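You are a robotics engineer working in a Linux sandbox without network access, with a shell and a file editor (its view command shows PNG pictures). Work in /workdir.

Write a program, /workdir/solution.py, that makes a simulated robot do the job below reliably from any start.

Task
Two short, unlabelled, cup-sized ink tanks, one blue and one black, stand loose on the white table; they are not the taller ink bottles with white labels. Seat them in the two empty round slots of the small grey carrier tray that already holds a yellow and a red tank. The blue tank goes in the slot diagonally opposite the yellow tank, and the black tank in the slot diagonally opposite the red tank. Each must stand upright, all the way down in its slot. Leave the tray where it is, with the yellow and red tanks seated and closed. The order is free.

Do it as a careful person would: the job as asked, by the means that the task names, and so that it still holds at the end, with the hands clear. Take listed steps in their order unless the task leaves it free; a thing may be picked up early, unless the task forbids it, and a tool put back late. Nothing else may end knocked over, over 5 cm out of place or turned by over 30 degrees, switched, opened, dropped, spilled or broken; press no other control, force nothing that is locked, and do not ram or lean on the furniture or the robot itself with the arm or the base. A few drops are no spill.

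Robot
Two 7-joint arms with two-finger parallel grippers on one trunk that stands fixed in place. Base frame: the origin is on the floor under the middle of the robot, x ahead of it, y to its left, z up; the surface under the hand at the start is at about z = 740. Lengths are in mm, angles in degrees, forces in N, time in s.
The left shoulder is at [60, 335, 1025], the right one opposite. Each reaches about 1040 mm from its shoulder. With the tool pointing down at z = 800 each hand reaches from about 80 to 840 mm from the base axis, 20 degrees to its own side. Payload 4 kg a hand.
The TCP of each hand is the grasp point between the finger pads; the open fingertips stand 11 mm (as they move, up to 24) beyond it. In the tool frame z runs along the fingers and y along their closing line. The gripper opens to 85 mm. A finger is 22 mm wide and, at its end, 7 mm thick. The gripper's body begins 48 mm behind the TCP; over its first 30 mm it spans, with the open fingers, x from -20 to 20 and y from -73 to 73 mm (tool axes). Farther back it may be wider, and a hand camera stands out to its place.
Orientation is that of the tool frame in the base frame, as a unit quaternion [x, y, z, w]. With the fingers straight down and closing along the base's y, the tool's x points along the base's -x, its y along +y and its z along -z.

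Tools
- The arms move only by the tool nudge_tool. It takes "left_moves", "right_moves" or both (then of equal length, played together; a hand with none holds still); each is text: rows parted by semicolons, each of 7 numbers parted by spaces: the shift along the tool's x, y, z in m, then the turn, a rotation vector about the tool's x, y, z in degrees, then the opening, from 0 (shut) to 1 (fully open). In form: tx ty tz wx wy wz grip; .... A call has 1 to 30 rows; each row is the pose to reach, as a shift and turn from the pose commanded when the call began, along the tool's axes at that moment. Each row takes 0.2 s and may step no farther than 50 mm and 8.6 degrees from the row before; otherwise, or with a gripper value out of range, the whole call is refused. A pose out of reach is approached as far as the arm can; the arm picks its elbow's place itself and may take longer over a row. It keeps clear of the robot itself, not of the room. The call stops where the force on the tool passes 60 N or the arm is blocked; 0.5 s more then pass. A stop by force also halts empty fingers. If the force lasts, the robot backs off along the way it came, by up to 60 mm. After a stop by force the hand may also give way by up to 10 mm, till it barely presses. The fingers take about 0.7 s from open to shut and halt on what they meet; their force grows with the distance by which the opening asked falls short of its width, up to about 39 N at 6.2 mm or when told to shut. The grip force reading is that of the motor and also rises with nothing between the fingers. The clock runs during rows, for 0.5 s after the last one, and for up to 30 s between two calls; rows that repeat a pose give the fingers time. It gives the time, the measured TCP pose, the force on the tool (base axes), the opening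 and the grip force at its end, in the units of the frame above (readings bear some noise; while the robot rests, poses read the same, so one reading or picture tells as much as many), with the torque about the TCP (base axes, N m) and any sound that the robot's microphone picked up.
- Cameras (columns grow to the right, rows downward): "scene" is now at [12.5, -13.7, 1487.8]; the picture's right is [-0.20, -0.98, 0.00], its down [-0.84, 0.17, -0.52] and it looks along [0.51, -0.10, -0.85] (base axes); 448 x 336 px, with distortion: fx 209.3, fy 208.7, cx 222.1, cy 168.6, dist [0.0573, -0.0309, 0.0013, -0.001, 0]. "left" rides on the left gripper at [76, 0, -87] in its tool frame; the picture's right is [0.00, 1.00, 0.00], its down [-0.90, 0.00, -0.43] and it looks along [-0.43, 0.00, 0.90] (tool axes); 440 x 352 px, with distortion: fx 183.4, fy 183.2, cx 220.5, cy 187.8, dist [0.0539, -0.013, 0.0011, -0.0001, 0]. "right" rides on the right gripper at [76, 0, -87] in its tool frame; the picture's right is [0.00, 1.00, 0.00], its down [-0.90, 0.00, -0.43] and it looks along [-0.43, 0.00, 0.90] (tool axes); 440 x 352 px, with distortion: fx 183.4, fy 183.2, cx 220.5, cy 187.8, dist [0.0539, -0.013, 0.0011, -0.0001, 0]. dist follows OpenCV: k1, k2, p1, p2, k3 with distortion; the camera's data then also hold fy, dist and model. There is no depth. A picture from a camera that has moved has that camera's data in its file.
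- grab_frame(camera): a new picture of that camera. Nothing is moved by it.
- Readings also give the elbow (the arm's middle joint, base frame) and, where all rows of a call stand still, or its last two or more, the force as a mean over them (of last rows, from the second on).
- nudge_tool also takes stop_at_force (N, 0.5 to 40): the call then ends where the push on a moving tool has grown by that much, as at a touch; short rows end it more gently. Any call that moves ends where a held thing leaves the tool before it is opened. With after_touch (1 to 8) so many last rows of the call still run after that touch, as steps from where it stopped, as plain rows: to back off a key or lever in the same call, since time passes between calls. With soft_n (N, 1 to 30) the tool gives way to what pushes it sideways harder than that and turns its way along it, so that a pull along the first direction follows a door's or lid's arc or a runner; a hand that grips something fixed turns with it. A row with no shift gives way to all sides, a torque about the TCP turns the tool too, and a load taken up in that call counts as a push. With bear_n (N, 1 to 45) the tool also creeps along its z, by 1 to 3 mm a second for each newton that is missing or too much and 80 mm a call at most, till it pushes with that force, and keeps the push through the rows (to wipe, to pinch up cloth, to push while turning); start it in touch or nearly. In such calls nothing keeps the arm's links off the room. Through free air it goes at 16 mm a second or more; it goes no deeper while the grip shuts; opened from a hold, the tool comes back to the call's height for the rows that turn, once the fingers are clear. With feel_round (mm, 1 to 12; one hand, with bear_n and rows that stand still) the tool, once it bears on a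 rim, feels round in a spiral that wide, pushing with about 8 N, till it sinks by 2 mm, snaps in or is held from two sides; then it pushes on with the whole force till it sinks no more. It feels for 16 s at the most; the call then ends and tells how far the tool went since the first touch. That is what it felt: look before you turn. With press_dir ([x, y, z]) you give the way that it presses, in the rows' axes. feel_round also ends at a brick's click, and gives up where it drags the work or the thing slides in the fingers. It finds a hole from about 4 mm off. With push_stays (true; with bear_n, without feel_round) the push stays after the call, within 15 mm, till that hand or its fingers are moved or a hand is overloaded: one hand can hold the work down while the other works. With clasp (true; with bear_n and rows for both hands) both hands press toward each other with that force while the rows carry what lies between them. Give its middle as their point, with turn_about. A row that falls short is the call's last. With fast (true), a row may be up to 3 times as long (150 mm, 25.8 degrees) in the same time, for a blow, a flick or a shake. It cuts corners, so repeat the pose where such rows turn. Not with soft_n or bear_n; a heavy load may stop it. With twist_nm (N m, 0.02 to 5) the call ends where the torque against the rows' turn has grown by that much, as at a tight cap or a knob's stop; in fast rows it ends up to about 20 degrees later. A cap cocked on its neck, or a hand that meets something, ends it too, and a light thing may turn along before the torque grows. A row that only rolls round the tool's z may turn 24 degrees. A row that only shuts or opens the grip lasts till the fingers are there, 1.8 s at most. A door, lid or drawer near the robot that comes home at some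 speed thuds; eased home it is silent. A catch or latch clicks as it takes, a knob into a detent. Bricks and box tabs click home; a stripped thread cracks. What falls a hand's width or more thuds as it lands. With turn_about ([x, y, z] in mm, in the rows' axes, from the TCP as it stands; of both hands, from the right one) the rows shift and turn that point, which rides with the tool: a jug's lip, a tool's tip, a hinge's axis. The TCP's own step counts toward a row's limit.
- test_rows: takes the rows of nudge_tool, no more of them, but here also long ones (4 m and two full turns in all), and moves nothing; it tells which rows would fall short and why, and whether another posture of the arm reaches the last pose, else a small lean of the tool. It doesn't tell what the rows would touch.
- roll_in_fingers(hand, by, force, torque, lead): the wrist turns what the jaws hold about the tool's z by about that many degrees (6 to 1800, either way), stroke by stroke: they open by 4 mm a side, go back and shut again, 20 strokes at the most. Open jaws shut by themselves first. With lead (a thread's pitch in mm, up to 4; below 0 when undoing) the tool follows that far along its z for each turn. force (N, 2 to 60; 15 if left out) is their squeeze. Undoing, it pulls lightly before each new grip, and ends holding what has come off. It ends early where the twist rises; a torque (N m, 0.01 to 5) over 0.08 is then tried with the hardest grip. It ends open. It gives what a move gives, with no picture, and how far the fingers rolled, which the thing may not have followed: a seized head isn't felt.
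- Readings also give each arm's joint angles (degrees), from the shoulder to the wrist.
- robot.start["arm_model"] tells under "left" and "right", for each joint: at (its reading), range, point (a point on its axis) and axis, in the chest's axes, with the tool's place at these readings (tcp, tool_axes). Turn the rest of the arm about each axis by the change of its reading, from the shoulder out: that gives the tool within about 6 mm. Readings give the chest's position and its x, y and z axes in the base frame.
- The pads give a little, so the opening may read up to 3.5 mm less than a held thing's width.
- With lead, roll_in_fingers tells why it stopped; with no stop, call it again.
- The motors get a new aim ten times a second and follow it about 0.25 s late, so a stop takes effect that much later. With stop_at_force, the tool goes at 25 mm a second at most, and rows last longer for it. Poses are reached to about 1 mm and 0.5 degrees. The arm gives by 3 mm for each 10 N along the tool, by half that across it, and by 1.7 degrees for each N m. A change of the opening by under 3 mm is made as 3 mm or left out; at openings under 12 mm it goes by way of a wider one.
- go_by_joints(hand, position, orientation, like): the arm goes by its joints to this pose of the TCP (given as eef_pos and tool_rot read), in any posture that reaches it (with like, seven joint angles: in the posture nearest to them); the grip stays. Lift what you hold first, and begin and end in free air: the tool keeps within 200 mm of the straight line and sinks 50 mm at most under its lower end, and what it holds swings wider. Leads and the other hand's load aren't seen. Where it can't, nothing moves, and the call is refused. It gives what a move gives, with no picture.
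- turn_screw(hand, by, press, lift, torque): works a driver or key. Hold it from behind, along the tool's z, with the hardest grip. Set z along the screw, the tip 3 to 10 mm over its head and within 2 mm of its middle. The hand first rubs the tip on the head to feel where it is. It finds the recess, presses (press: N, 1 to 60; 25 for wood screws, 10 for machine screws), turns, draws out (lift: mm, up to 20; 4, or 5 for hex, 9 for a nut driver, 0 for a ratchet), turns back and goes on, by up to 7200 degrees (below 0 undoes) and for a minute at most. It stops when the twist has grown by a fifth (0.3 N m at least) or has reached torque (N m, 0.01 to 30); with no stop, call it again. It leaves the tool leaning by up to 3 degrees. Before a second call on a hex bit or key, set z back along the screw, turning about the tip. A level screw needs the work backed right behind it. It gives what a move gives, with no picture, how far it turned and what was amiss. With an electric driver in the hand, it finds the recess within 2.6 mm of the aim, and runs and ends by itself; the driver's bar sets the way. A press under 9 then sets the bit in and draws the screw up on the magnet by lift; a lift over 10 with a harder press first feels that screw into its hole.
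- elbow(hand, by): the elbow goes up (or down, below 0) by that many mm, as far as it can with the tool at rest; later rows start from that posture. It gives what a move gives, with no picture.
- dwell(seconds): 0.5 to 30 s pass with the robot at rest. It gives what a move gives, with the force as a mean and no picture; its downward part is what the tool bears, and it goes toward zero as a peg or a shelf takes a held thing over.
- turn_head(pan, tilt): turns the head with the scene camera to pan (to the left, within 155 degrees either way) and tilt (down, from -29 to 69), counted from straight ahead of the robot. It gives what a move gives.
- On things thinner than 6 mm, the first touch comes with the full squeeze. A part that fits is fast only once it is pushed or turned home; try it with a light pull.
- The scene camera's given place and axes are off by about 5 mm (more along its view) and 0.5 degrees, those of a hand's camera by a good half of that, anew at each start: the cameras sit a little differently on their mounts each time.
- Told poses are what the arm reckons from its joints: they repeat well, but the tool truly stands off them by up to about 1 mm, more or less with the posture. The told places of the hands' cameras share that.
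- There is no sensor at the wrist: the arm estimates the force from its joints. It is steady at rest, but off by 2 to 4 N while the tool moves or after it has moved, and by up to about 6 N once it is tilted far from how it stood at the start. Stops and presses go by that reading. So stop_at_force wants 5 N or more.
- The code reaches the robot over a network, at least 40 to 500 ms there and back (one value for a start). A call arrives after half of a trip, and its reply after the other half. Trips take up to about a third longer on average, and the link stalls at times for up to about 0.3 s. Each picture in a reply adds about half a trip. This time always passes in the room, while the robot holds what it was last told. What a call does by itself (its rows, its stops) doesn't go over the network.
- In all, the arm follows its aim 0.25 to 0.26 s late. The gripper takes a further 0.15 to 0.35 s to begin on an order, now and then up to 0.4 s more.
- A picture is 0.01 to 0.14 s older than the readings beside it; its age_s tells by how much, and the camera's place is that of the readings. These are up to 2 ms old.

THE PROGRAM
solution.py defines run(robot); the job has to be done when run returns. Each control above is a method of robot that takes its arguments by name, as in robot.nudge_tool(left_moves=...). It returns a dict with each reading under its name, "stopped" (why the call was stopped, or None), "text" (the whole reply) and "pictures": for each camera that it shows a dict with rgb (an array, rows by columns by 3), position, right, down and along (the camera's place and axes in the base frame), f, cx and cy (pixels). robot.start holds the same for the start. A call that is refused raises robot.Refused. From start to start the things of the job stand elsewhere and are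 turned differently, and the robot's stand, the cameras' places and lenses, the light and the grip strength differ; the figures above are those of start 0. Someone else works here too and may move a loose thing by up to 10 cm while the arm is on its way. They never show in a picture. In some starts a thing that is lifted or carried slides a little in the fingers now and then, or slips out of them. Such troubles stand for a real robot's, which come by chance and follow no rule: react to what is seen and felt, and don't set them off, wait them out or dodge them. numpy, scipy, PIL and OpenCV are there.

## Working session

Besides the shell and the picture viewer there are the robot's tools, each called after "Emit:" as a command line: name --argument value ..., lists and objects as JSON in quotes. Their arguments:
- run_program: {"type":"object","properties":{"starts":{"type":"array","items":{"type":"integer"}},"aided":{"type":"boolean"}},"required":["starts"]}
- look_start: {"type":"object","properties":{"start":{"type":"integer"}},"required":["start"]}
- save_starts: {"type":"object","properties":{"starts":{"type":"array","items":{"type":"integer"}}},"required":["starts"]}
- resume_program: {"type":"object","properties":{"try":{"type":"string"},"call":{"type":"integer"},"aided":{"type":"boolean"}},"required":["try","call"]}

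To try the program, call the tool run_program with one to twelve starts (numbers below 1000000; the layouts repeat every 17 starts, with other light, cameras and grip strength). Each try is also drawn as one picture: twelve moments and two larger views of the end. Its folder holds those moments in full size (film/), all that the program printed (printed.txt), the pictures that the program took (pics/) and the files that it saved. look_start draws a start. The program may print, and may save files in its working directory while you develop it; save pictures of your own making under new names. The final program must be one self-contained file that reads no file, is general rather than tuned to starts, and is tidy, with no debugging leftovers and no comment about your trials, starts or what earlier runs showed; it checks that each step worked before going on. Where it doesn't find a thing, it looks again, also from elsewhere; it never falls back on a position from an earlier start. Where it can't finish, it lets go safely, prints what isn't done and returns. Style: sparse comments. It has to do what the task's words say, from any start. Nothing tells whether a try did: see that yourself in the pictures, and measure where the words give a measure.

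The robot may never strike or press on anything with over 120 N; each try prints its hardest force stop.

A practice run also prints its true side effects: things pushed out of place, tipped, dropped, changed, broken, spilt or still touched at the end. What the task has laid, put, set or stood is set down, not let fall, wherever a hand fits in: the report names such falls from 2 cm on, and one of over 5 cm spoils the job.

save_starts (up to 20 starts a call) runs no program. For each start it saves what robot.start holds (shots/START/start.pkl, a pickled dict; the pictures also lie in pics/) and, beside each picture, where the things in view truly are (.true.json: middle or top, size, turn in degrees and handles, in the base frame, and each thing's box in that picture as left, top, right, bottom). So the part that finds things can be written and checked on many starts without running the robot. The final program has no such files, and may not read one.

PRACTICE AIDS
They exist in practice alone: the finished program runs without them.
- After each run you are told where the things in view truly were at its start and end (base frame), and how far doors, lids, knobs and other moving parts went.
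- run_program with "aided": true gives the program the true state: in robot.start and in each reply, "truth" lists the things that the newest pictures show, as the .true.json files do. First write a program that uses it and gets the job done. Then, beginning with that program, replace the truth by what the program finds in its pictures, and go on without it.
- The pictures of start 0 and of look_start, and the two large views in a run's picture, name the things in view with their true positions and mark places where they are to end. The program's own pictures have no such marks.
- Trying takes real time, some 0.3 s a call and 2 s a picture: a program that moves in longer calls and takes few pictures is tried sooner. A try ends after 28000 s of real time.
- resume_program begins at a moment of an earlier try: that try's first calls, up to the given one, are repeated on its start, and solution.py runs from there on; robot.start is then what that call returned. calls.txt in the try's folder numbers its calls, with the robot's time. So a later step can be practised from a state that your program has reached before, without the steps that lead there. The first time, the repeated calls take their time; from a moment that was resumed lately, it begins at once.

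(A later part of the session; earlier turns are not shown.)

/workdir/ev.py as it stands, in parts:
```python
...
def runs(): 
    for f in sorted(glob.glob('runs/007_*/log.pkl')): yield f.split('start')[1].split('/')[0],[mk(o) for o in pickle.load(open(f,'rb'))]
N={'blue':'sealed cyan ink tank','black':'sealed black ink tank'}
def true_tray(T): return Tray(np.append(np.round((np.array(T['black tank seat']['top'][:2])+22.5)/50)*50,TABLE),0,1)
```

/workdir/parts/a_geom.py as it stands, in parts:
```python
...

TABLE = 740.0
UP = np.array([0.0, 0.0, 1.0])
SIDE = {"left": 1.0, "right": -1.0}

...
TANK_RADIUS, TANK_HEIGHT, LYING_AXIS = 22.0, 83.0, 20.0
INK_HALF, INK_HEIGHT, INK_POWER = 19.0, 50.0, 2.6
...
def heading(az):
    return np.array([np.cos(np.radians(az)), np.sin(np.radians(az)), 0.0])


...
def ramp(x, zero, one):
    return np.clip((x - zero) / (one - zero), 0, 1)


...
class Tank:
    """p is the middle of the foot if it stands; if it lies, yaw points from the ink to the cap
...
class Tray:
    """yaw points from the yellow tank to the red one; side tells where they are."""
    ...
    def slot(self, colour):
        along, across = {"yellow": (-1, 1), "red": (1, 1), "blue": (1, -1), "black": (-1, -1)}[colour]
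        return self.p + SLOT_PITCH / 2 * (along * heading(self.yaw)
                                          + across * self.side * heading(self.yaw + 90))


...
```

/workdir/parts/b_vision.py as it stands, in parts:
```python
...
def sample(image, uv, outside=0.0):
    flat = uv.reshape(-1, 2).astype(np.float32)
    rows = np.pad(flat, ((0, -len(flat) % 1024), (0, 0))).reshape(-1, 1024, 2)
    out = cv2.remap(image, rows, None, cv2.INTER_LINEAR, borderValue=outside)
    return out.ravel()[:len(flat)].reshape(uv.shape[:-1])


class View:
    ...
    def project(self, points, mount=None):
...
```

```bash
cd /workdir && cat parts/b_vision.py && cat ev.py e1.py
```

```text
# ---------------------------------------------------------------- seeing

def sample(image, uv, outside=0.0):
    flat = uv.reshape(-1, 2).astype(np.float32)
    rows = np.pad(flat, ((0, -len(flat) % 1024), (0, 0))).reshape(-1, 1024, 2)
    out = cv2.remap(image, rows, None, cv2.INTER_LINEAR, borderValue=outside)
    return out.ravel()[:len(flat)].reshape(uv.shape[:-1])


class View:
    """One picture, its camera, and maps of what its pixels look like."""

    def __init__(self, picture, tool, robot_balls, mount):
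        self.pic, self.tool, self.mount = picture, tool, mount
        self.told = Pose(np.array(picture["position"], float),
                         np.column_stack([picture[k] for k in ("right", "down", "along")]))
        rgb = picture["rgb"].astype(np.float32) + 1
        self.clear = self.unhidden(robot_balls)
        light = rgb.min(2)
        lit = (self.clear > 0) & (rgb.max(2) < 250)
        lit &= light >= np.percentile(light[lit], 60)
        white = np.median(rgb[lit], 0)
        rgb *= white.mean() / white
        r, g, b = rgb.transpose(2, 0, 1)
        low, high = rgb.min(2), rgb.max(2)
        level = cv2.morphologyEx(cv2.blur(low, (5, 5)), cv2.MORPH_CLOSE, np.ones((51, 51), np.uint8))
        level = np.maximum(cv2.blur(level, (15, 15)), 0.3 * white.mean())
        tint = (high - low) / (high + 15)
        blue = ramp((b - r) / (b + r + 20), 0.12, 0.28)
        self.maps = {
            "blue": blue * ramp(b / white.mean(), 0.2, 0.3),
            "black": ramp(high / level, 0.45, 0.27) * (1 - blue),
            "yellow": ramp((g - b) / (g + b + 20), 0.2, 0.4) * ramp(g / r, 0.62, 0.75),
            "red": ramp((r - g) / (r + g + 20), 0.25, 0.4),
            "grey": ramp(high / level, 0.8, 0.6) * ramp(high / level, 0.12, 0.22) * ramp(tint, 0.3, 0.18),
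            "table": ((low > 0.62 * level) & (tint < 0.22) & (low > 0.25 * white.mean())),
            "shade": np.log(r + 25),
        }
        self.maps = {k: v.astype(np.float32) for k, v in self.maps.items()}

    def unhidden(self, balls):
        mask = np.ones(self.pic["rgb"].shape[:2], np.float32)
        mask[:2] = mask[-2:] = mask[:, :2] = mask[:, -2:] = 0
        shell = np.array([d for d in product((-1, 0, 1), repeat=3) if any(d)], float)
        shell /= np.linalg.norm(shell, axis=1, keepdims=True)
        for ball in balls:
            uv = self.project(ball[:3] + shell * (1.1 * ball[3] + 3))
            uv = uv[uv[:, 0] > -1e3]
            if len(uv) > 2:
                cv2.fillConvexPoly(mask, cv2.convexHull(uv.round().astype(np.int32)), 0)
        return mask

    def camera(self, mount=None):
        mount = self.mount if mount is None else mount
        return Pose(self.told.to_base(mount[:3]), self.told.axes @ spin(mount[3:], 1))

    def project(self, points, mount=None):
        local = self.camera(mount).to_local(points)
        depth = np.maximum(local[..., 2], 1e-3)
        x, y = local[..., 0] / depth, local[..., 1] / depth
        k1, k2, p1, p2, k3 = self.pic["dist"]
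        r2 = np.minimum(x * x + y * y, 4.0)
        gain = 1 + r2 * (k1 + r2 * (k2 + r2 * k3))
        u = self.pic["f"] * (x * gain + 2 * p1 * x * y + p2 * (r2 + 2 * x * x)) + self.pic["cx"]
        v = self.pic["fy"] * (y * gain + 2 * p2 * x * y + p1 * (r2 + 2 * y * y)) + self.pic["cy"]
        return np.where((r2 < 4.0)[..., None], np.stack([u, v], -1), -1e4)


class Patch:
    """A grid over part of the table on which the views are laid over each other."""

    def __init__(self, views, low, high, step):
        self.views, self.step = views, step
        self.xy = np.stack(np.meshgrid(*(np.arange(a, b, step) for a, b in zip(low[:2], high[:2])),
                                       indexing="ij"), -1)
        span = np.arange(-round(72 / step), round(72 / step) + 1) * step
        self.offsets = np.stack(np.meshgrid(span, span, indexing="ij"), -1)

    def plane(self, key, height):
        points = np.dstack([self.xy, np.full(self.xy.shape[:2], TABLE + height)])
        total, weight = 0, 0
        for view in self.views:
            uv = view.project(points)
            seen = sample(view.clear, uv)
            total, weight = total + seen * sample(view.maps[key], uv), weight + seen
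        return total / np.maximum(weight, min(2, len(self.views)))

    def mean(self, plane, region):
        return cv2.filter2D(plane, -1, region.astype(np.float32) / region.sum(),
                            borderType=cv2.BORDER_CONSTANT)

    def ring(self, inner, outer, centre=(0, 0)):
        r = np.linalg.norm(self.offsets - centre[:2], axis=-1)
        return (r >= inner) & (r <= outer)

    def box(self, yaw, start, end, half):
        along, across = self.offsets @ heading(yaw)[:2], self.offsets @ heading(yaw + 90)[:2]
        return (along >= start) & (along <= end) & (abs(across) <= half)

    def best(self, score, height=0.0):
        cell = np.unravel_index(score.argmax(), score.shape)
        return float(score[cell]), np.append(self.xy[cell], TABLE + height)

    def find_tray(self):
        yellow, red, grey = self.plane("yellow", 32), self.plane("red", 42), self.plane("grey", 4)
        tops = [self.plane(c, INK_HEIGHT) for c in ("blue", "black")]
        found = []
        for yaw, side in product(range(-180, 180, 10), (1, -1)):
            tray = Tray(np.zeros(3), yaw, side)
            disc = {c: self.ring(0, 17, tray.slot(c)) for c in ("yellow", "red", "blue", "black")}
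            tanks = np.sqrt(np.maximum(self.mean(yellow, disc["yellow"]) * self.mean(red, disc["red"]), 0))
            slots = sum(np.maximum(self.mean(grey, disc[c]), self.mean(top, disc[c]))
                        for c, top in zip(("blue", "black"), tops)) / 2
            score, p = self.best(tanks * (0.3 + 0.7 * slots))
            found.append((score, replace(tray, p=p)))
        return max(found, key=lambda f: f[0])

    def find_tank(self, colour, tray):
        """Best match, standing or lying; bottles fail by their label and their height."""
        ink, cap, above = (self.plane(colour, h) for h in (INK_HEIGHT - 3, 79, 125))
        standing = (0.7 * self.mean(ink, self.ring(0, 17)) + 0.3 * self.mean(cap, self.ring(0, 7))
                    - self.mean(ink, self.ring(25, 36)) - 0.4 * self.mean(above, self.ring(0, 8)))
        score, p = self.best(standing)
        found = [(score, Tank(p))]
        flat = self.plane(colour, LYING_AXIS)
        off_tray = np.linalg.norm(self.xy - tray.p[:2], axis=-1) > 50
        alone = 1 - self.mean(cap, self.ring(0, 7))
        for yaw in range(-180, 180, 6):
            around = self.box(yaw, -40, 68, 33) & ~self.box(yaw, -30, 60, 24)
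            lying = (0.75 * self.mean(flat, self.box(yaw, -24, 23, 18))
                     + 0.25 * self.mean(flat, self.box(yaw, 50, 57, 8))
                     - 0.3 * self.mean(flat, self.box(yaw, 29, 44, 18)) - self.mean(flat, around))
            score, p = self.best(off_tray * (lying - 0.2 * (1 - alone)), LYING_AXIS)
            found.append((score, Tank(p, yaw, True)))
        return max(found, key=lambda f: f[0])


def rounded_square(half, power, yaw, count):
    """Points of the outline and their outward normals."""
    a = np.linspace(0, 2 * np.pi, count, endpoint=False)
    d = np.stack([np.cos(a), np.sin(a), 0 * a], -1)
    points = half * d / (abs(d) ** power).sum(1, keepdims=True) ** (1 / power)
    normals = np.sign(d) * abs(d) ** (power - 1)
    turn = spin(UP, yaw).T
    return points @ turn, normals / np.linalg.norm(normals, axis=1, keepdims=True) @ turn


def fit_edges(outlines, start, spread, reaches=(4, 3, 2, 1.5)):
    """Fit parameters so that outlines lie on edges that are dark inside and light outside.

    outlines(x) lists (view, pixels, pixels a little outward, which count). Returns the parameters
    and, for each outline, the share of its counted points that found their edge."""
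    x, spread = np.array(start, float), np.array(spread, float)
    for reach in reaches:
        marks, steps = [], np.arange(-reach, reach + 0.01, 0.25)
        for view, uv, outward, counted in outlines(x):
            normal = (outward - uv) / (np.linalg.norm(outward - uv, axis=1, keepdims=True) + 1e-9)
            line = uv[:, None] + steps[:, None] * normal[:, None]
            rise = (sample(view.maps["shade"], line + 0.8 * normal[:, None])
                    - sample(view.maps["shade"], line - 0.8 * normal[:, None]))
            peak = (rise * (1 - 0.3 * (steps / reach) ** 2)).argmax(1)
            top = rise[np.arange(len(uv)), peak]
            weight = np.maximum(rise - 0.6 * top[:, None], 0) * (abs(steps - steps[peak, None]) <= 1.3)
            shift = (weight * steps).sum(1) / (weight.sum(1) + 1e-9)
            trust = counted * ramp(top, 0.08, 0.3) * (abs(steps[peak]) < reach)
            marks.append((uv + shift[:, None] * normal, normal, trust, counted))

        def misses(x):
            return [((o[1] - m[0]) * m[1]).sum(1) for o, m in zip(outlines(x), marks)]

        def residuals(z):
            edge = np.concatenate([np.arcsinh(d / 0.25) * m[2] for d, m in zip(misses(start + z * spread), marks)])
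            return np.concatenate([0.5 * edge, z])

        x = start + spread * least_squares(residuals, (x - start) / spread, diff_step=1e-3, max_nfev=15).x
    return x, [((abs(d) < 0.8) * (m[2] > 0.3)).sum() / max(m[3].sum(), 8) for d, m in zip(misses(x), marks)]


def outline(view, points, normals, counted=True, mount=None):
    uv = view.project(points, mount)
    return view, uv, view.project(points + normals, mount), counted & (sample(view.clear, uv) > 0.9)


def fit_tank(views, tank, rise_spread=0.01):
    """Place and yaw of a standing tank from the outline of its ink's surface, and how well it fits."""
    def outlines(x):
        points, normals = rounded_square(INK_HALF, INK_POWER, x[3], 64)
        points = points + x[:3] + UP * INK_HEIGHT
        cap = x[:3] + UP * 79
        result = []
        for view in views:
            eye = view.camera().p
            behind_cap = eye + (points - eye) * ((cap[2] - eye[2]) / (points[0, 2] - eye[2]))
            result.append(outline(view, points, normals, np.linalg.norm(behind_cap - cap, axis=1) > 11.5))
        return result

    fits = [fit_edges(outlines, np.append(tank.p, tank.yaw + turn), (4, 4, rise_spread, 40))
            for turn in (0, 30, 60)]
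    x, shares = max(fits, key=lambda f: np.mean(f[1]))
    return Tank(x[:3], wrap(x[3], 90)), float(np.mean(shares))


def tray_outline(view, tray, standing, mount=None):
    """The outer wall of the two slots where it shows against the table."""
    eye, points, normals, counted = view.camera(mount).p, [], [], []
    for colour, other in (("blue", "black"), ("black", "blue")):
        p, n = rounded_square(SLOT_HALF, SLOT_POWER, tray.yaw, 64)
        p = p + tray.slot(colour)
        p[:, 2] += SLOT_RIM * ramp(((p - eye) * n).sum(1), -1, 1)
        local = (p - tray.p) @ spin(UP, tray.yaw)
        free = (tray.side * local[:, 1] < -12) & ((abs(local[:, 0]) > 5) | (abs(local[:, 1]) > 38))
        for foot in standing:
            for height in (0, 12, 24, 36, 48, 60, 72):
                crossing = eye + (p - eye) * ((foot[2] + height - eye[2]) / (p[:, 2:] - eye[2]))
                free &= np.linalg.norm((crossing - foot)[:, :2], axis=1) > (24 if height else 20)
        points.append(p), normals.append(n), counted.append(free)
    return outline(view, np.vstack(points), np.vstack(normals), np.concatenate(counted), mount)


import pickle,glob,time,sys
exec(open('parts/a_geom.py').read()+open('parts/b_vision.py').read())
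np.set_printoptions(precision=2,suppress=True,linewidth=160)
def mk(o,mount=None):
    h=o['cam'];l=o['last'];tool=Pose(np.array(l[h+'_eef_pos']),Rotation.from_quat(l[h+'_tool_rot']).as_matrix())
    b=hand_balls(l[h+'_grip_width']); b[:,:3]=tool.to_base(b[:,:3]); b=np.delete(b,3,0)
    v=View(o['pictures'][h],tool,b,np.zeros(6) if mount is None else mount); v.tag=o['tag']; v.T=o['T']; v.h=h; return v
def runs(): 
    for f in sorted(glob.glob('runs/007_*/log.pkl')): yield f.split('start')[1].split('/')[0],[mk(o) for o in pickle.load(open(f,'rb'))]
N={'blue':'sealed cyan ink tank','black':'sealed black ink tank'}
def true_tray(T): return Tray(np.append(np.round((np.array(T['black tank seat']['top'][:2])+22.5)/50)*50,TABLE),0,1)
exec(open('ev.py').read())
for s,V in runs():
    for tag in ('sv','lysv'):
        vs=[v for v in V if v.tag==tag]; t=time.time()
        P=Patch(vs,(380,-560),(1050,660),3.); sc,tray=P.find_tray(); T=vs[-1].T
        print(s,tag,'tray %.2f'%sc,tray.p-true_tray(T).p,tray.yaw,tray.side,end=' | ')
        for c in N:
            sc,k=P.find_tank(c,tray); tr=T[N[c]]; f,a=k.spine()
            P2=Patch(vs,(380,-560),(1050,660),3.); pl=P2.plane
            P2.plane=lambda key,h:pl(key,h)*(np.linalg.norm(P2.xy-np.array(tr['centre'][:2]),axis=-1)>70).astype(np.float32)
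            s2,k2=P2.find_tank(c,tray)
            print(c,'%.2f'%sc,k.lying,tr['tilt'],(f+41.5*a-tr['centre'])[:2].round(),'2nd %.2f'%s2,int(k2.lying),(k2.p-tray.p)[:2],end=' | ')
        print('%.1fs'%(time.time()-t))
v=V[3];w=V[12]
cv2.imwrite('m1.png',255*np.vstack([np.hstack([x.pic['rgb'][:,:,::-1]/255*(.6+.4*x.clear[...,None]),np.dstack([x.maps['blue'],x.maps['yellow'],x.maps['red']]),np.dstack([x.maps['black'],x.maps['grey']*.7,x.maps['table']])]) for x in (v,V[1],w)]))
```

```bash
cd /workdir && cat base_exp.py && cat solution.py | tail -120 && cat kin.py
```

```text
import numpy as np, pickle
from scipy.spatial.transform import Rotation as Rot
np.set_printoptions(precision=1, suppress=True, linewidth=200)
def tool(az, tilt):
    a, t = np.radians([az, tilt])
    z = np.array([np.cos(a)*np.sin(t), np.sin(a)*np.sin(t), -np.cos(t)])
    y = np.array([np.sin(a), -np.cos(a), 0.])
    return np.column_stack([np.cross(y, z), y, z])
def fwd(az): return np.array([np.cos(np.radians(az)), np.sin(np.radians(az)), 0])
UP=np.array([0,0,1.])
class R:
    def __init__(s, robot):
        s.r = robot; s.last = robot.start; s.log=[]; s.g={'left':1.,'right':1.}; s.T={}; s.upd(robot.start)
    def upd(s,o):
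        for t in o.get('truth') or []: s.T[t['name']]=t
    def pose(s, h):
        return np.array(s.last[h+'_eef_pos']), Rot.from_quat(s.last[h+'_tool_rot']).as_matrix()
    def move(s, h, p, M, g=None, step=35, tag='', **kw):
        if g is not None: s.g[h]=g
        p0, M0 = s.pose(h)
        d = M0.T @ (np.array(p) - p0); w = Rot.from_matrix(M0.T @ M).as_rotvec(degrees=True)
        n = min(29,int(max(np.linalg.norm(d)/step, np.linalg.norm(w)/7.5)) + 1)
        rows = ['%.5f %.5f %.5f %.3f %.3f %.3f %.3f' % (*(d*k/n/1000), *(w*k/n), s.g[h]) for k in list(range(1, n+1))+[n]]
        s.last = o = s.r.nudge_tool(**{h+'_moves': ';'.join(rows)}, **kw)
        s.rep(h,tag,p,M)
    def rep(s,h,tag,p=None,M=None):
        o=s.last; p1,M1=s.pose(h)
        extra=[l for l in o['text'].split('\n') if not l.startswith(('left_','right_','time_s','chest','head'))]
        print(tag, o['time_s'], p1, 'err', None if p is None else (p1-p, Rot.from_matrix(M1@M.T).as_rotvec(degrees=True)), 'F', o[h+'_force'], 'w', o[h+'_grip_width'], o[h+'_finger_force'], 'q', np.round(o[h+'_joint angles']), o['stopped'], extra)
    def grip(s,h,g,n=2):
        s.g[h]=g
        s.last=s.r.nudge_tool(**{h+'_moves': ';'.join(['0 0 0 0 0 0 %.3f'%g]*n)}); s.rep(h,'grip')
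    def snap(s, c, show=None):
        o = s.r.grab_frame(camera=c); s.upd(o)
        o['cam']=c; o['tag']=getattr(s,'tag',''); o['T']=dict(s.T); o['last']={k:v for k,v in s.last.items() if k not in ('pictures','truth','text')}; s.log.append(o)
        if show:
            t=s.T[show]; print('   snap',len(s.log)-1,show,t['centre'],t['yaw'],t['tilt'], 'holder', s.T.get('ink tank holder',{}).get('centre'), s.T.get('ink tank holder',{}).get('yaw'))
import numpy as np, pickle
from scipy.spatial.transform import Rotation as Rot
np.set_printoptions(precision=1, suppress=True, linewidth=200)
def tool(az, tilt):
    a, t = np.radians([az, tilt])
    z = np.array([np.cos(a)*np.sin(t), np.sin(a)*np.sin(t), -np.cos(t)])
    y = np.array([np.sin(a), -np.cos(a), 0.])
    return np.column_stack([np.cross(y, z), y, z])
def fwd(az): return np.array([np.cos(np.radians(az)), np.sin(np.radians(az)), 0])
UP=np.array([0,0,1.])
class R:
    def __init__(s, robot):
        s.r = robot; s.last = robot.start; s.log=[]; s.g={'left':1.,'right':1.}; s.T={}; s.upd(robot.start)
    def upd(s,o):
        for t in o.get('truth') or []: s.T[t['name']]=t
    def pose(s, h):
        return np.array(s.last[h+'_eef_pos']), Rot.from_quat(s.last[h+'_tool_rot']).as_matrix()
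    def move(s, h, p, M, g=None, step=35, tag='', **kw):
        if g is not None: s.g[h]=g
        p0, M0 = s.pose(h)
        d = M0.T @ (np.array(p) - p0); w = Rot.from_matrix(M0.T @ M).as_rotvec(degrees=True)
        n = min(29,int(max(np.linalg.norm(d)/step, np.linalg.norm(w)/7.5)) + 1)
        rows = ['%.5f %.5f %.5f %.3f %.3f %.3f %.3f' % (*(d*k/n/1000), *(w*k/n), s.g[h]) for k in list(range(1, n+1))+[n]]
        s.last = o = s.r.nudge_tool(**{h+'_moves': ';'.join(rows)}, **kw)
        s.rep(h,tag,p,M)
    def rep(s,h,tag,p=None,M=None):
        o=s.last; p1,M1=s.pose(h)
        extra=[l for l in o['text'].split('\n') if not l.startswith(('left_','right_','time_s','chest','head'))]
        print(tag, o['time_s'], p1, 'err', None if p is None else (p1-p, Rot.from_matrix(M1@M.T).as_rotvec(degrees=True)), 'F', o[h+'_force'], 'w', o[h+'_grip_width'], o[h+'_finger_force'], 'q', np.round(o[h+'_joint angles']), o['stopped'], extra)
    def grip(s,h,g,n=2):
        s.g[h]=g
        s.last=s.r.nudge_tool(**{h+'_moves': ';'.join(['0 0 0 0 0 0 %.3f'%g]*n)}); s.rep(h,'grip')
    def snap(s, c, show=None):
        o = s.r.grab_frame(camera=c); s.upd(o)
        o['cam']=c; o['tag']=getattr(s,'tag',''); o['T']=dict(s.T); o['last']={k:v for k,v in s.last.items() if k not in ('pictures','truth','text')}; s.log.append(o)
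        if show:
            t=s.T[show]; print('   snap',len(s.log)-1,show,t['centre'],t['yaw'],t['tilt'], 'holder', s.T.get('ink tank holder',{}).get('centre'), s.T.get('ink tank holder',{}).get('yaw'))
import sys
def run(robot):
    r = R(robot); so=sys.stdout; sys.stdout=open('full.txt','w')
    rng=np.random.default_rng(int(robot.start['pictures']['scene']['rgb'].sum()))
    def go(h,p,az,t,tag,**k):
        r.move(h,p,tool(az,t),step=45,tag=tag,**k); r.tag=tag
        if tag: r.snap(h)
    def survey(pre):
        go('right',[400,-260,1000],0,45,pre+'sv'); go('left',[400,260,1000],0,45,pre+'sv')
        go('left',[570,220,1000],0,40,pre+'sv'); go('right',[570,-220,1000],0,40,pre+'sv')
        go('left',[400,480,1020],0,40,pre+'sv'); go('right',[480,20,1000],0,40,pre+'sv')
    go('left',[450,260,1030],-90,0,''); go('right',[450,-260,1030],90,0,'')
    survey('')
    b=np.array(r.T['black tank seat']['top']); tray=b+[22.5,22.25,0]; tray[2]=0
    go('right',tray+[-120,-20,880],0,45,'tray')
    go('right',tray+[-110,-110,900],45,45,'tray')
    go('right',tray+[-75,-75,865],45,45,'tray')
    go('right',tray+[-90,-90,920],45,45,'')
    names=('sealed black ink tank','sealed cyan ink tank')
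    for name in names:
        t=r.T[name]; c=np.array(t['centre']); c[2]=793
        h='left' if c[1]>200 else 'right'
        if h=='left': go('right',[450,-260,1000],0,25,'')
        az=np.degrees(np.arctan2(c[1]+(335 if h=='right' else -335),c[0]-60))
        p=c-15*fwd(az)
        go(h,p+UP*110-fwd(az)*70,az,45,name); go(h,p+UP*80,az,45,name)
        if all(np.linalg.norm((c-q)[:2])>130 for q in [tray]+[np.array(r.T[n]['centre']) for n in names if n!=name]):
            go(h,p,az,45,name); r.grip(h,0); r.tag='held'+name; r.snap(h)
            go(h,p+UP*25,az,45,'held'+name); r.move(h,p+UP,tool(az,45),step=10); r.grip(h,1)
            go(h,p+UP*80,az,45,''); r.grip(h,0)
            d=fwd(rng.uniform(-110,110) if c[0]<tray[0]-180 else rng.uniform(90,270)); q=c+UP*45-12*fwd(az)
            go(h,q-d*45+UP*40,az,45,''); go(h,q-d*45,az,45,''); r.move(h,q+d*45,tool(az,45),step=40); go(h,q+d*45+UP*60,az,45,'',g=1)
            r.tag='x'; r.snap(h); c=np.array(r.T[name]['centre'])
            if c[2]>700:
                c[2]=0; go(h,c+UP*880-fwd(az)*80,az,45,'ly'+name); go(h,c+UP*870-fwd(az)*20,az,40,'ly'+name)
        go(h,r.pose(h)[0]*[1,1,0]+UP*930,az,45,'')
        if h=='left': go('left',[380,480,1020],0,25,'')
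    survey('ly')
    pickle.dump(r.log, open('log.pkl', 'wb')); sys.stdout=so
import numpy as np,pickle
from scipy.spatial.transform import Rotation as Rot
from scipy.optimize import least_squares
S=pickle.load(open('/workdir/shots/0/start.pkl','rb'))
def fk(h,q):
    m=S['arm_model'][h]; R=np.eye(3); t=np.zeros(3); pts=[]
    for a,p,q0,qq in zip(m['axis'],m['point'],m['at'],q):
        a=np.array(a);p=np.array(p); pts.append(R@p+t)
        r=Rot.from_rotvec(a/np.linalg.norm(a)*np.radians(qq-q0)).as_matrix()
        t=t+R@(p-r@p); R=R@r
    c=np.array(S['chest position'])
    return R@m['tcp']+t+c, R@np.array(m['tool_axes']).T, np.array(pts)+c
def tool(az,tilt):
    a,t=np.radians([az,tilt]); z=np.array([np.cos(a)*np.sin(t),np.sin(a)*np.sin(t),-np.cos(t)]); y=np.array([np.sin(a),-np.cos(a),0.])
    return np.column_stack([np.cross(y,z),y,z])
def ik(h,p,M,q0):
    rg=np.array(S['arm_model'][h]['range'])
    def f(q):
        P,R,_=fk(h,q); return np.r_[P-p,5*Rot.from_matrix(R@M.T).as_rotvec(degrees=True),0.02*(q-q0)*[1,1,3,1,1,1,1]]
    s=least_squares(f,np.array(q0,float),bounds=(rg[:,0],rg[:,1])); return s.x,np.abs(s.fun[:6]).max()
if __name__=='__main__':
    np.set_printoptions(precision=0,suppress=True)
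    for h,p,az,t in [('right',[450,-220,1000],0,25),('left',[450,220,1000],0,25),('right',[400,-400,1000],0,25),('left',[350,500,1000],0,25),('right',[862,17,795],45,45),('right',[862,-83,795],45,45),('right',[717,-83,795],45,45),('right',[500,-180,795],-30,45),('right',[460,114,795],45,45),('right',[550,-100,790],30,72)]:
        q,e=ik(h,np.array(p),tool(az,t),[-15,30,-35,95,20,50,-20]); P=fk(h,q)[2]; print(h,p,az,t,q,round(e,1),P[3],np.linalg.norm(P[5]-P[1]))
```

```bash
cd /workdir && nproc && cat > e0.py <<'E'
exec(open('ev.py').read())
R=dict(runs())
for s in ('18','26'):
    vs=[v for v in R[s] if v.tag=='sv']
    im=np.vstack([np.hstack([v.pic['rgb'] for v in vs[:3]]),np.hstack([v.pic['rgb'] for v in vs[3:]])])
    cv2.imwrite('m%d.png'%(1 if s=='18' else 2),im[:,:,::-1])
    print(s,[(n,vs[-1].T[N[n]]['centre']) for n in N],true_tray(vs[-1].T))
E
python3 e0.py
```

```text
2
18 [('blue', [543.0, 117.0, 782.0]), ('black', [665.0, -137.0, 782.0])] Tray(p=array([800., -50., 740.]), yaw=0, side=1)
26 [('blue', [591.0, 126.0, 782.0]), ('black', [756.0, 51.0, 782.0])] Tray(p=array([850.,   0., 740.]), yaw=0, side=1)
```

View /workdir/m1.png

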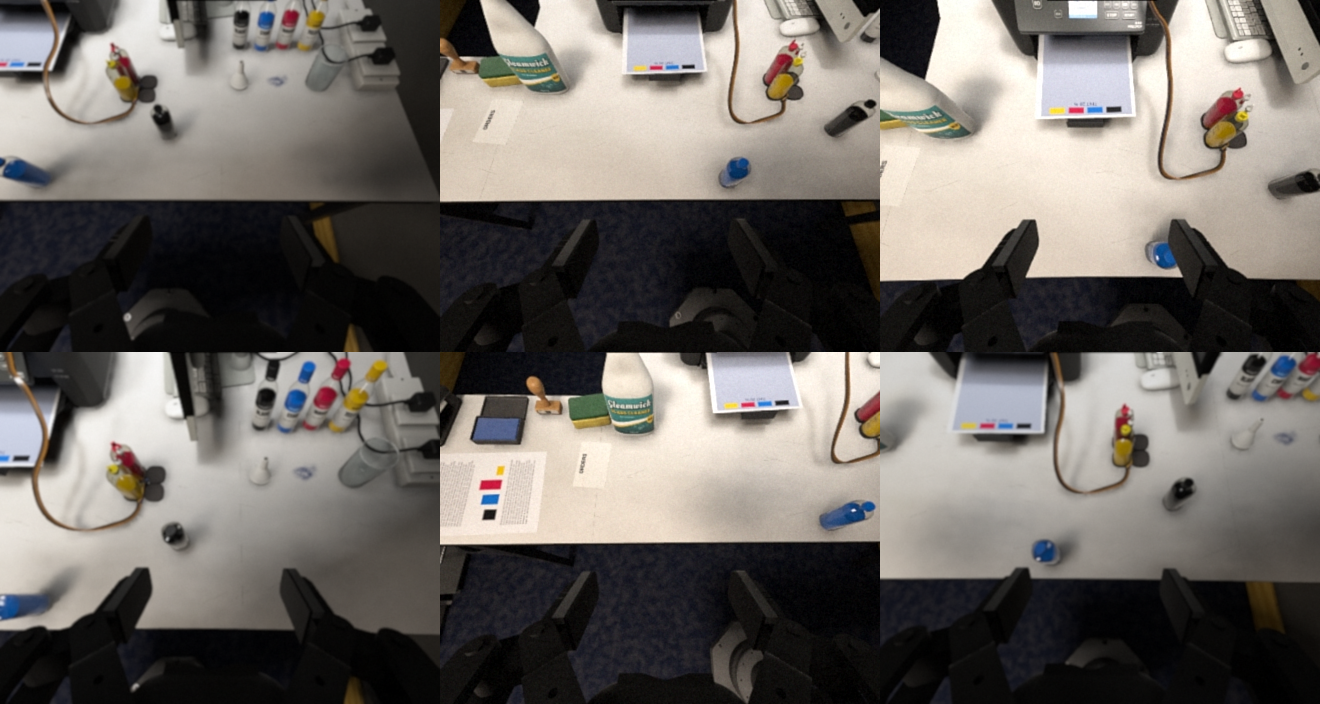

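```bash
cd /workdir && python3 - <<'E'
s=open('parts/b_vision.py').read()
a=s.index('class Patch:'); b=s.index('def rounded_square')
new='''class Patch:
    """A grid over part of the table on which the views are laid over each other."""

    def __init__(self, views, low, high, step):
        self.views, self.step = views, step
        self.xy = np.stack(np.meshgrid(*(np.arange(a, b, step) for a, b in zip(low[:2], high[:2])),
                                       indexing="ij"), -1)
        span = np.arange(-round(72 / step), round(72 / step) + 1) * step
        self.offsets = np.stack(np.meshgrid(span, span, indexing="ij"), -1)

    def layers(self, key, height):
        """For each view, what it shows of a level plane, and where it sees the plane."""
        points = np.dstack([self.xy, np.full(self.xy.shape[:2], TABLE + height)])
        pixels = [view.project(points) for view in self.views]
        seen = np.array([sample(view.clear, uv) for view, uv in zip(self.views, pixels)])
        return seen * [sample(view.maps[key], uv) for view, uv in zip(self.views, pixels)], seen

    def plane(self, key, height):
        shown, seen = self.layers(key, height)
        return shown.sum(0) / np.maximum(seen.sum(0), min(2, len(self.views)))

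    def match(self, plane, kernel):
        return cv2.filter2D(plane, -1, kernel.astype(np.float32), borderType=cv2.BORDER_CONSTANT)

    def ring(self, inner, outer):
        r = np.linalg.norm(self.offsets, axis=-1)
        inside = (r >= inner) & (r <= outer)
        return inside / inside.sum()

    def box(self, yaw, start, end, half, hollow=0):
        along, across = self.offsets @ heading(yaw)[:2], self.offsets @ heading(yaw + 90)[:2]
        depth = np.minimum(np.minimum(along - start, end - along), half - abs(across))
        inside = (depth >= 0) & (depth <= (hollow or half))
        return inside / inside.sum()

    def best(self, score, height=0.0):
        cell = np.unravel_index(score.argmax(), score.shape)
        return float(score[cell]), np.append(self.xy[cell], TABLE + height)

    def find_tray(self):
        grey = self.plane("grey", 4)
        planes = {"yellow": self.plane("yellow", 32), "red": self.plane("red", 42)}
        planes.update({c: np.maximum(grey, self.plane(c, INK_HEIGHT)) for c in ("blue", "black")})
        discs = {c: np.maximum(self.match(plane, self.ring(0, 17)), 0) for c, plane in planes.items()}
        found = []
        for yaw, side in product(range(-180, 180, 10), (1, -1)):
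            tray = Tray(np.zeros(3), yaw, side)
            at = {c: np.roll(disc, -np.round(tray.slot(c)[:2] / self.step).astype(int), (0, 1))
                  for c, disc in discs.items()}
            score, p = self.best(np.sqrt(at["yellow"] * at["red"]) * (0.3 + 0.35 * (at["blue"] + at["black"])))
            found.append((score, replace(tray, p=p)))
        return max(found, key=lambda f: f[0])

    def find_tank(self, colour, tray):
        """Best match on the table, standing or lying; bottles fail by their label and their height."""
        flat, ink, cap, above = (self.plane(colour, h) for h in (LYING_AXIS, INK_HEIGHT - 4, 79, 125))
        table = self.match(self.layers("table", 0)[0].max(0), self.ring(28, 48))
        from_tray = np.linalg.norm(self.xy - tray.p[:2], axis=-1)
        likely = np.maximum(ramp(table, 0.3, 0.55), from_tray < 60)
        likely *= 0.5 + 0.5 * ramp(np.linalg.norm(self.xy, axis=-1), FARTHEST + 40, FARTHEST)
        capped = self.match(cap, self.ring(0, 7))
        standing = (self.match(ink, 0.5 * self.ring(0, 16) - self.ring(25, 36)) + 0.25 * capped
                    + 0.25 * self.match(flat, self.ring(0, 14)) - 0.3 * self.match(above, self.ring(0, 8)))
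        score, p = self.best(likely * standing)
        found = [(score, Tank(p))]
        for yaw in range(-180, 180, 6):
            lying = self.match(flat, 0.75 * self.box(yaw, -24, 23, 18) + 0.25 * self.box(yaw, 50, 57, 8)
                               - 0.3 * self.box(yaw, 29, 44, 18) - self.box(yaw, -40, 68, 33, 9))
            score, p = self.best(likely * (from_tray > 50) * (lying - 0.2 * capped), LYING_AXIS)
            found.append((score, Tank(p, yaw, True)))
        return max(found, key=lambda f: f[0])


'''
open('parts/b_vision.py','w').write(s[:a]+new+s[b:])
s=open('parts/a_geom.py').read()
s=s.replace('TABLE = 740.0\n','TABLE = 740.0\nFARTHEST = 900.0\n')
open('parts/a_geom.py','w').write(s)
s=open('e1.py').read()
s=s[:s.index('v=V[3]')]
open('e1.py','w').write(s)
E
time python3 e1.py
```

```text
18 sv tray 0.58 [ 3. -3.  0.] -10 1 | blue 0.76 False 0 [2. 1.] 2nd 0.25 0 [ 21. 282.] | black 0.52 False 0 [ 3. -3.] 2nd 0.38 1 [  9. 279.] | 4.6s
18 lysv tray 0.58 [ 3. -3.  0.] -10 1 | blue 0.75 False 0 [ 2. -3.] 2nd 0.25 0 [ 21. 282.] | black 0.47 False 91 [16.  9.] 2nd 0.39 1 [  9. 276.] | 3.8s
19 sv tray 0.59 [ 3. -2.  0.] -10 1 | blue 0.80 False 0 [0. 3.] 2nd 0.28 0 [ 18. 285.] | black 0.51 False 0 [-1.  0.] 2nd 0.47 1 [  6. 279.] | 3.6s
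19 lysv tray 0.60 [ 0. -2.  0.] -10 1 | blue 0.81 False 0 [1. 2.] 2nd 0.27 0 [ 21. 282.] | black 0.46 True 0 [290. 410.] 2nd 0.46 1 [  9. 276.] | 4.1s
21 sv tray 0.59 [-1.  1.  0.] 0 1 | blue 0.63 False 0 [-1. -2.] 2nd 0.25 1 [ 42. 282.] | black 0.55 False 0 [-4.  0.] 2nd 0.35 1 [  9. 321.] | 3.9s
21 lysv tray 0.56 [-1. -2.  0.] 0 1 | blue 0.61 False 0 [-1. -2.] 2nd 0.26 1 [ 42. 288.] | black 0.52 False 0 [-4.  0.] 2nd 0.39 1 [  9. 288.] | 4.1s
23 sv tray 0.57 [ 4. -4.  0.] -10 1 | blue 0.77 False 0 [4. 2.] 2nd 0.17 0 [ 177. -327.] | black 0.69 False 0 [1. 0.] 2nd 0.35 1 [  9. 279.] | 4.2s
23 lysv tray 0.56 [ 4. -4.  0.] -10 1 | blue 0.76 False 0 [6. 2.] 2nd 0.17 0 [ 15. 282.] | black 0.69 False 0 [1. 0.] 2nd 0.34 1 [  9. 279.] | 3.9s
25 sv tray 0.58 [-1. -3.  0.] -10 1 | blue 0.76 False 0 [-1. -5.] 2nd 0.28 0 [ 27. 282.] | black 0.77 False 0 [-2.  1.] 2nd 0.38 1 [ 12. 273.] | 3.9s
25 lysv tray 0.58 [ 5. -3.  0.] 0 1 | blue 0.67 False 0 [-2. -2.] 2nd 0.28 0 [ 21. 282.] | black 0.79 False 0 [-1. -1.] 2nd 0.38 1 [  6. 273.] | 4.3s
26 sv tray 0.51 [4. 1. 0.] -10 1 | blue 0.76 False 0 [2. 4.] 2nd 0.21 0 [ 21. 282.] | black 0.49 False 0 [2. 4.] 2nd 0.33 1 [ 15. 270.] | 5.3s
26 lysv tray 0.52 [4. 1. 0.] -10 1 | blue 0.61 True 91 [6. 4.] 2nd 0.22 0 [ 18. 282.] | black 0.52 False 0 [5. 1.] 2nd 0.38 1 [ 12. 273.] | 4.8s
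28 sv tray 0.60 [ 4. -3.  0.] -10 1 | blue 0.79 False 0 [0. 0.] 2nd 0.26 0 [ 15. 282.] | black 0.74 False 0 [ 2. -4.] 2nd 0.43 1 [  6. 282.] | 6.0s
28 lysv tray 0.61 [ 4. -3.  0.] -10 1 | blue 0.62 True 91 [ 1. -3.] 2nd 0.26 0 [ 15. 282.] | black 0.63 True 91 [3. 1.] 2nd 0.43 1 [  9. 279.] | 4.4s
31 sv tray 0.57 [ 1. -2.  0.] -10 1 | blue 0.74 False 0 [ 1. -2.] 2nd 0.24 0 [ 15. 279.] | black 0.76 False 0 [7. 0.] 2nd 0.49 1 [  6. 276.] | 5.6s
31 lysv tray 0.56 [ 1. -2.  0.] -10 1 | blue 0.76 False 0 [ 0. -1.] 2nd 0.24 0 [ 15. 279.] | black 0.70 False 0 [ 6. -2.] 2nd 0.48 1 [  9. 273.] | 5.5s
real	1m27.507s
user	1m24.276s
sys	0m1.144s
```

```bash
cd /workdir && cat > e0.py <<'E'
exec(open('ev.py').read())
R=dict(runs())
rows=[]
for s,tag in (('18','sv'),('18','lysv'),('19','lysv'),('26','sv'),('21','sv')):
    vs=[v for v in R[s] if v.tag==tag]; c=np.array(vs[-1].T[N['black']]['centre']); row=[]
    for v in vs:
        u=v.project(c).round().astype(int)
        im=np.pad(np.concatenate([v.pic['rgb'][:,:,::-1],np.repeat(255*v.maps['black'][...,None],3,2)],2),((40,40),(40,40),(0,0)))
        u=np.clip(u,0,[439,351]); t=im[u[1]+4:u[1]+76,u[0]+4:u[0]+76]
        t=cv2.resize(np.hstack([t[...,:3],t[...,3:]]).astype(np.uint8),None,fx=1.6,fy=1.6); row.append(t)
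    rows.append(np.hstack(row))
cv2.imwrite('m1.png',np.vstack(rows))
E
python3 e0.py
```

```text
(no output)
```

View /workdir/m1.png

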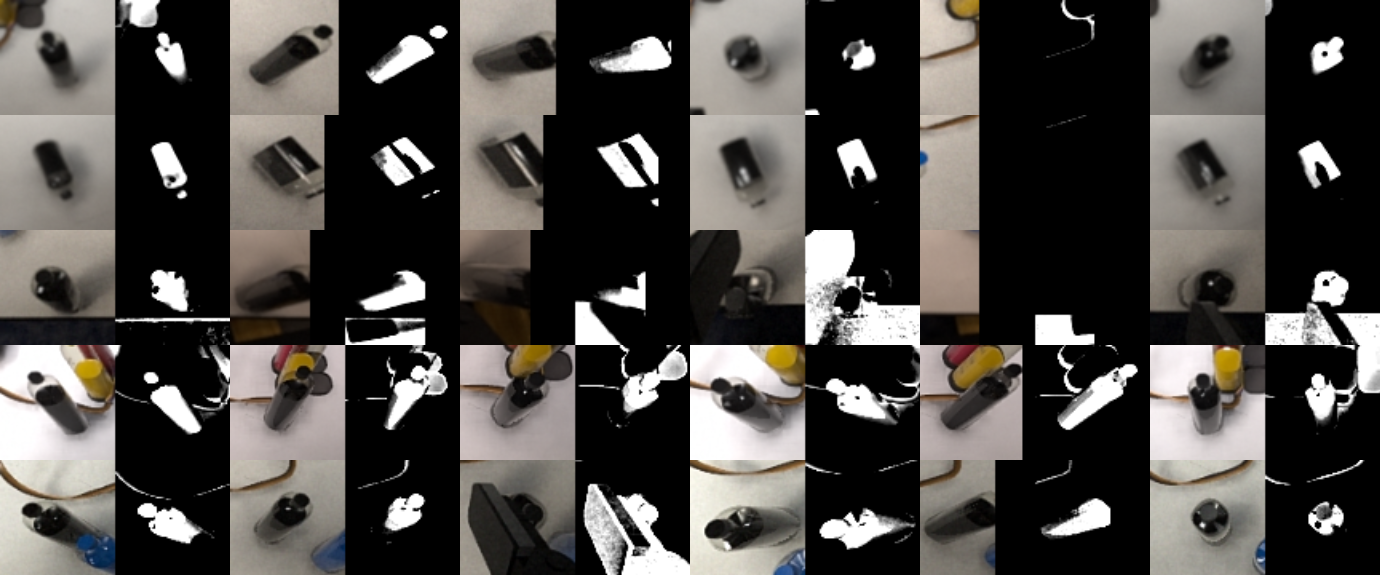

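```bash
cd /workdir && python3 - <<'E'
s=open('parts/b_vision.py').read()
s=s.replace('''"black": ramp(high / level, 0.45, 0.27) * (1 - blue),''','''"black": ramp(high / level, 0.58, 0.32) * ramp(tint, 0.4, 0.25) * (1 - blue),''')
s=s.replace('''        self.maps = {k: v.astype(np.float32) for k, v in self.maps.items()}
''','''        self.maps = {k: v.astype(np.float32) for k, v in self.maps.items()}
        for colour in ("blue", "black"):
            self.maps[colour] = cv2.morphologyEx(self.maps[colour], cv2.MORPH_CLOSE, np.ones((3, 3), np.uint8))
''')
a=s.index('    def find_tank'); b=s.index('def rounded_square')
s=s[:a]+'''    def find_tank(self, colour, tray):
        """Best match on the table, standing or lying; bottles fail by their label and their height."""
        flat, ink, cap = (self.plane(colour, h) for h in (LYING_AXIS, INK_HEIGHT - 4, 79))
        table = self.match(self.layers("table", 0)[0].max(0), self.ring(28, 48))
        from_tray = np.linalg.norm(self.xy - tray.p[:2], axis=-1)
        likely = np.maximum(ramp(table, 0.3, 0.55), from_tray < 60)
        likely *= 0.5 + 0.5 * ramp(np.linalg.norm(self.xy, axis=-1), FARTHEST + 40, FARTHEST)
        capped = self.match(cap, self.ring(0, 7))
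        standing = (self.match(ink, 0.45 * self.ring(0, 17)) + self.match(flat, 0.25 * self.ring(0, 14))
                    + 0.3 * capped - self.match(ink ** 2, self.ring(24, 34))
                    - 0.3 * self.match(self.plane(colour, 125) ** 2, self.ring(0, 8)))
        score, p = self.best(likely * standing)
        found = [(score, Tank(p))]
        for yaw in range(-180, 180, 6):
            body = self.match(flat, 0.7 * self.box(yaw, -24, 23, 18) + 0.3 * self.box(yaw, 50, 57, 8))
            around = self.match(flat ** 2, 0.5 * self.box(yaw, 29, 44, 18) + self.box(yaw, -38, 68, 32, 9))
            score, p = self.best(likely * (from_tray > 50) * (body - around - 0.2 * capped), LYING_AXIS)
            found.append((score, Tank(p, yaw, True)))
        return max(found, key=lambda f: f[0])


'''+s[b:]
open('parts/b_vision.py','w').write(s)
E
sed -i 's/(380,-560),(1050,660),3\./(400,-520),(1000,560),3./g' e1.py; time python3 e1.py
```

```text
18 sv tray 0.58 [ 2. -5.  0.] -10 1 | blue 0.83 False 0 [1. 2.] 2nd 0.22 0 [ 24. 285.] | black 0.75 False 0 [2. 1.] 2nd 0.43 1 [  9. 282.] | 5.8s
18 lysv tray 0.58 [ 2. -5.  0.] -10 1 | blue 0.87 False 0 [ 4. -2.] 2nd 0.21 0 [ 24. 285.] | black 0.55 True 91 [1. 1.] 2nd 0.43 1 [  9. 282.] | 5.0s
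19 sv tray 0.59 [ 2. -1.  0.] -10 1 | blue 0.90 False 0 [2. 1.] 2nd 0.24 0 [ 18. 282.] | black 0.68 False 0 [-2.  1.] 2nd 0.52 1 [  6. 273.] | 3.3s
19 lysv tray 0.60 [ 2. -1.  0.] -10 1 | blue 0.91 False 0 [0. 3.] 2nd 0.23 0 [ 18. 282.] | black 0.56 False 0 [-4. -3.] 2nd 0.51 1 [  9. 270.] | 3.3s
21 sv tray 0.59 [-2. -1.  0.] -10 1 | blue 0.75 False 0 [ 1. -1.] 2nd 0.24 1 [ 45. 285.] | black 0.68 False 0 [-5.  1.] 2nd 0.43 1 [ 12. 318.] | 3.5s
21 lysv tray 0.57 [-2. -1.  0.] 0 1 | blue 0.73 False 0 [-2. -1.] 2nd 0.25 0 [ 180. -333.] | black 0.66 False 0 [-2.  1.] 2nd 0.44 1 [  9. 288.] | 3.7s
23 sv tray 0.57 [ 3. -3.  0.] -10 1 | blue 0.88 False 0 [3. 3.] 2nd 0.19 0 [ 132. -309.] | black 0.84 False 0 [ 3. -2.] 2nd 0.40 1 [  9. 276.] | 3.6s
23 lysv tray 0.56 [ 6. -3.  0.] -10 1 | blue 0.88 False 0 [5. 3.] 2nd 0.20 0 [ 126. -309.] | black 0.84 False 0 [3. 1.] 2nd 0.40 1 [  6. 276.] | 3.7s
25 sv tray 0.58 [ 1. -5.  0.] -10 1 | blue 0.84 False 0 [-2. -4.] 2nd 0.24 0 [ 27. 285.] | black 0.88 False 0 [ 0. -1.] 2nd 0.44 1 [ 12. 315.] | 3.8s
25 lysv tray 0.58 [ 4. -5.  0.] 0 1 | blue 0.82 False 0 [ 0. -1.] 2nd 0.24 0 [ 24. 285.] | black 0.89 False 0 [1. 0.] 2nd 0.44 1 [  9. 312.] | 3.6s
26 sv tray 0.51 [ 6. -1.  0.] -10 1 | blue 0.87 False 0 [1. 2.] 2nd 0.18 0 [ 129. -306.] | black 0.74 False 0 [4. 2.] 2nd 0.44 1 [  9. 267.] | 3.7s
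26 lysv tray 0.52 [ 6. -1.  0.] -10 1 | blue 0.68 True 91 [5. 5.] 2nd 0.19 0 [ 15. 285.] | black 0.74 False 0 [4. 2.] 2nd 0.47 1 [  9. 267.] | 3.6s
28 sv tray 0.60 [ 3. -2.  0.] -10 1 | blue 0.89 False 0 [2. 1.] 2nd 0.22 0 [ 15. 282.] | black 0.84 False 0 [ 1. -3.] 2nd 0.51 1 [  9. 261.] | 3.5s
28 lysv tray 0.60 [ 3. -5.  0.] -10 1 | blue 0.66 True 91 [-0. -2.] 2nd 0.22 0 [ 15. 285.] | black 0.73 True 91 [2. 2.] 2nd 0.50 1 [  9. 264.] | 3.5s
31 sv tray 0.57 [ 3. -4.  0.] -10 1 | blue 0.86 False 0 [ 0. -1.] 2nd 0.21 0 [ 12. 282.] | black 0.86 False 0 [6. 1.] 2nd 0.57 1 [  6. 270.] | 3.4s
31 lysv tray 0.56 [ 3. -4.  0.] -10 1 | blue 0.86 False 0 [-1.  0.] 2nd 0.20 0 [ 12. 282.] | black 0.80 False 0 [ 8. -1.] 2nd 0.55 1 [  6. 270.] | 3.3s
real	1m12.568s
user	1m9.847s
sys	0m0.818s
```

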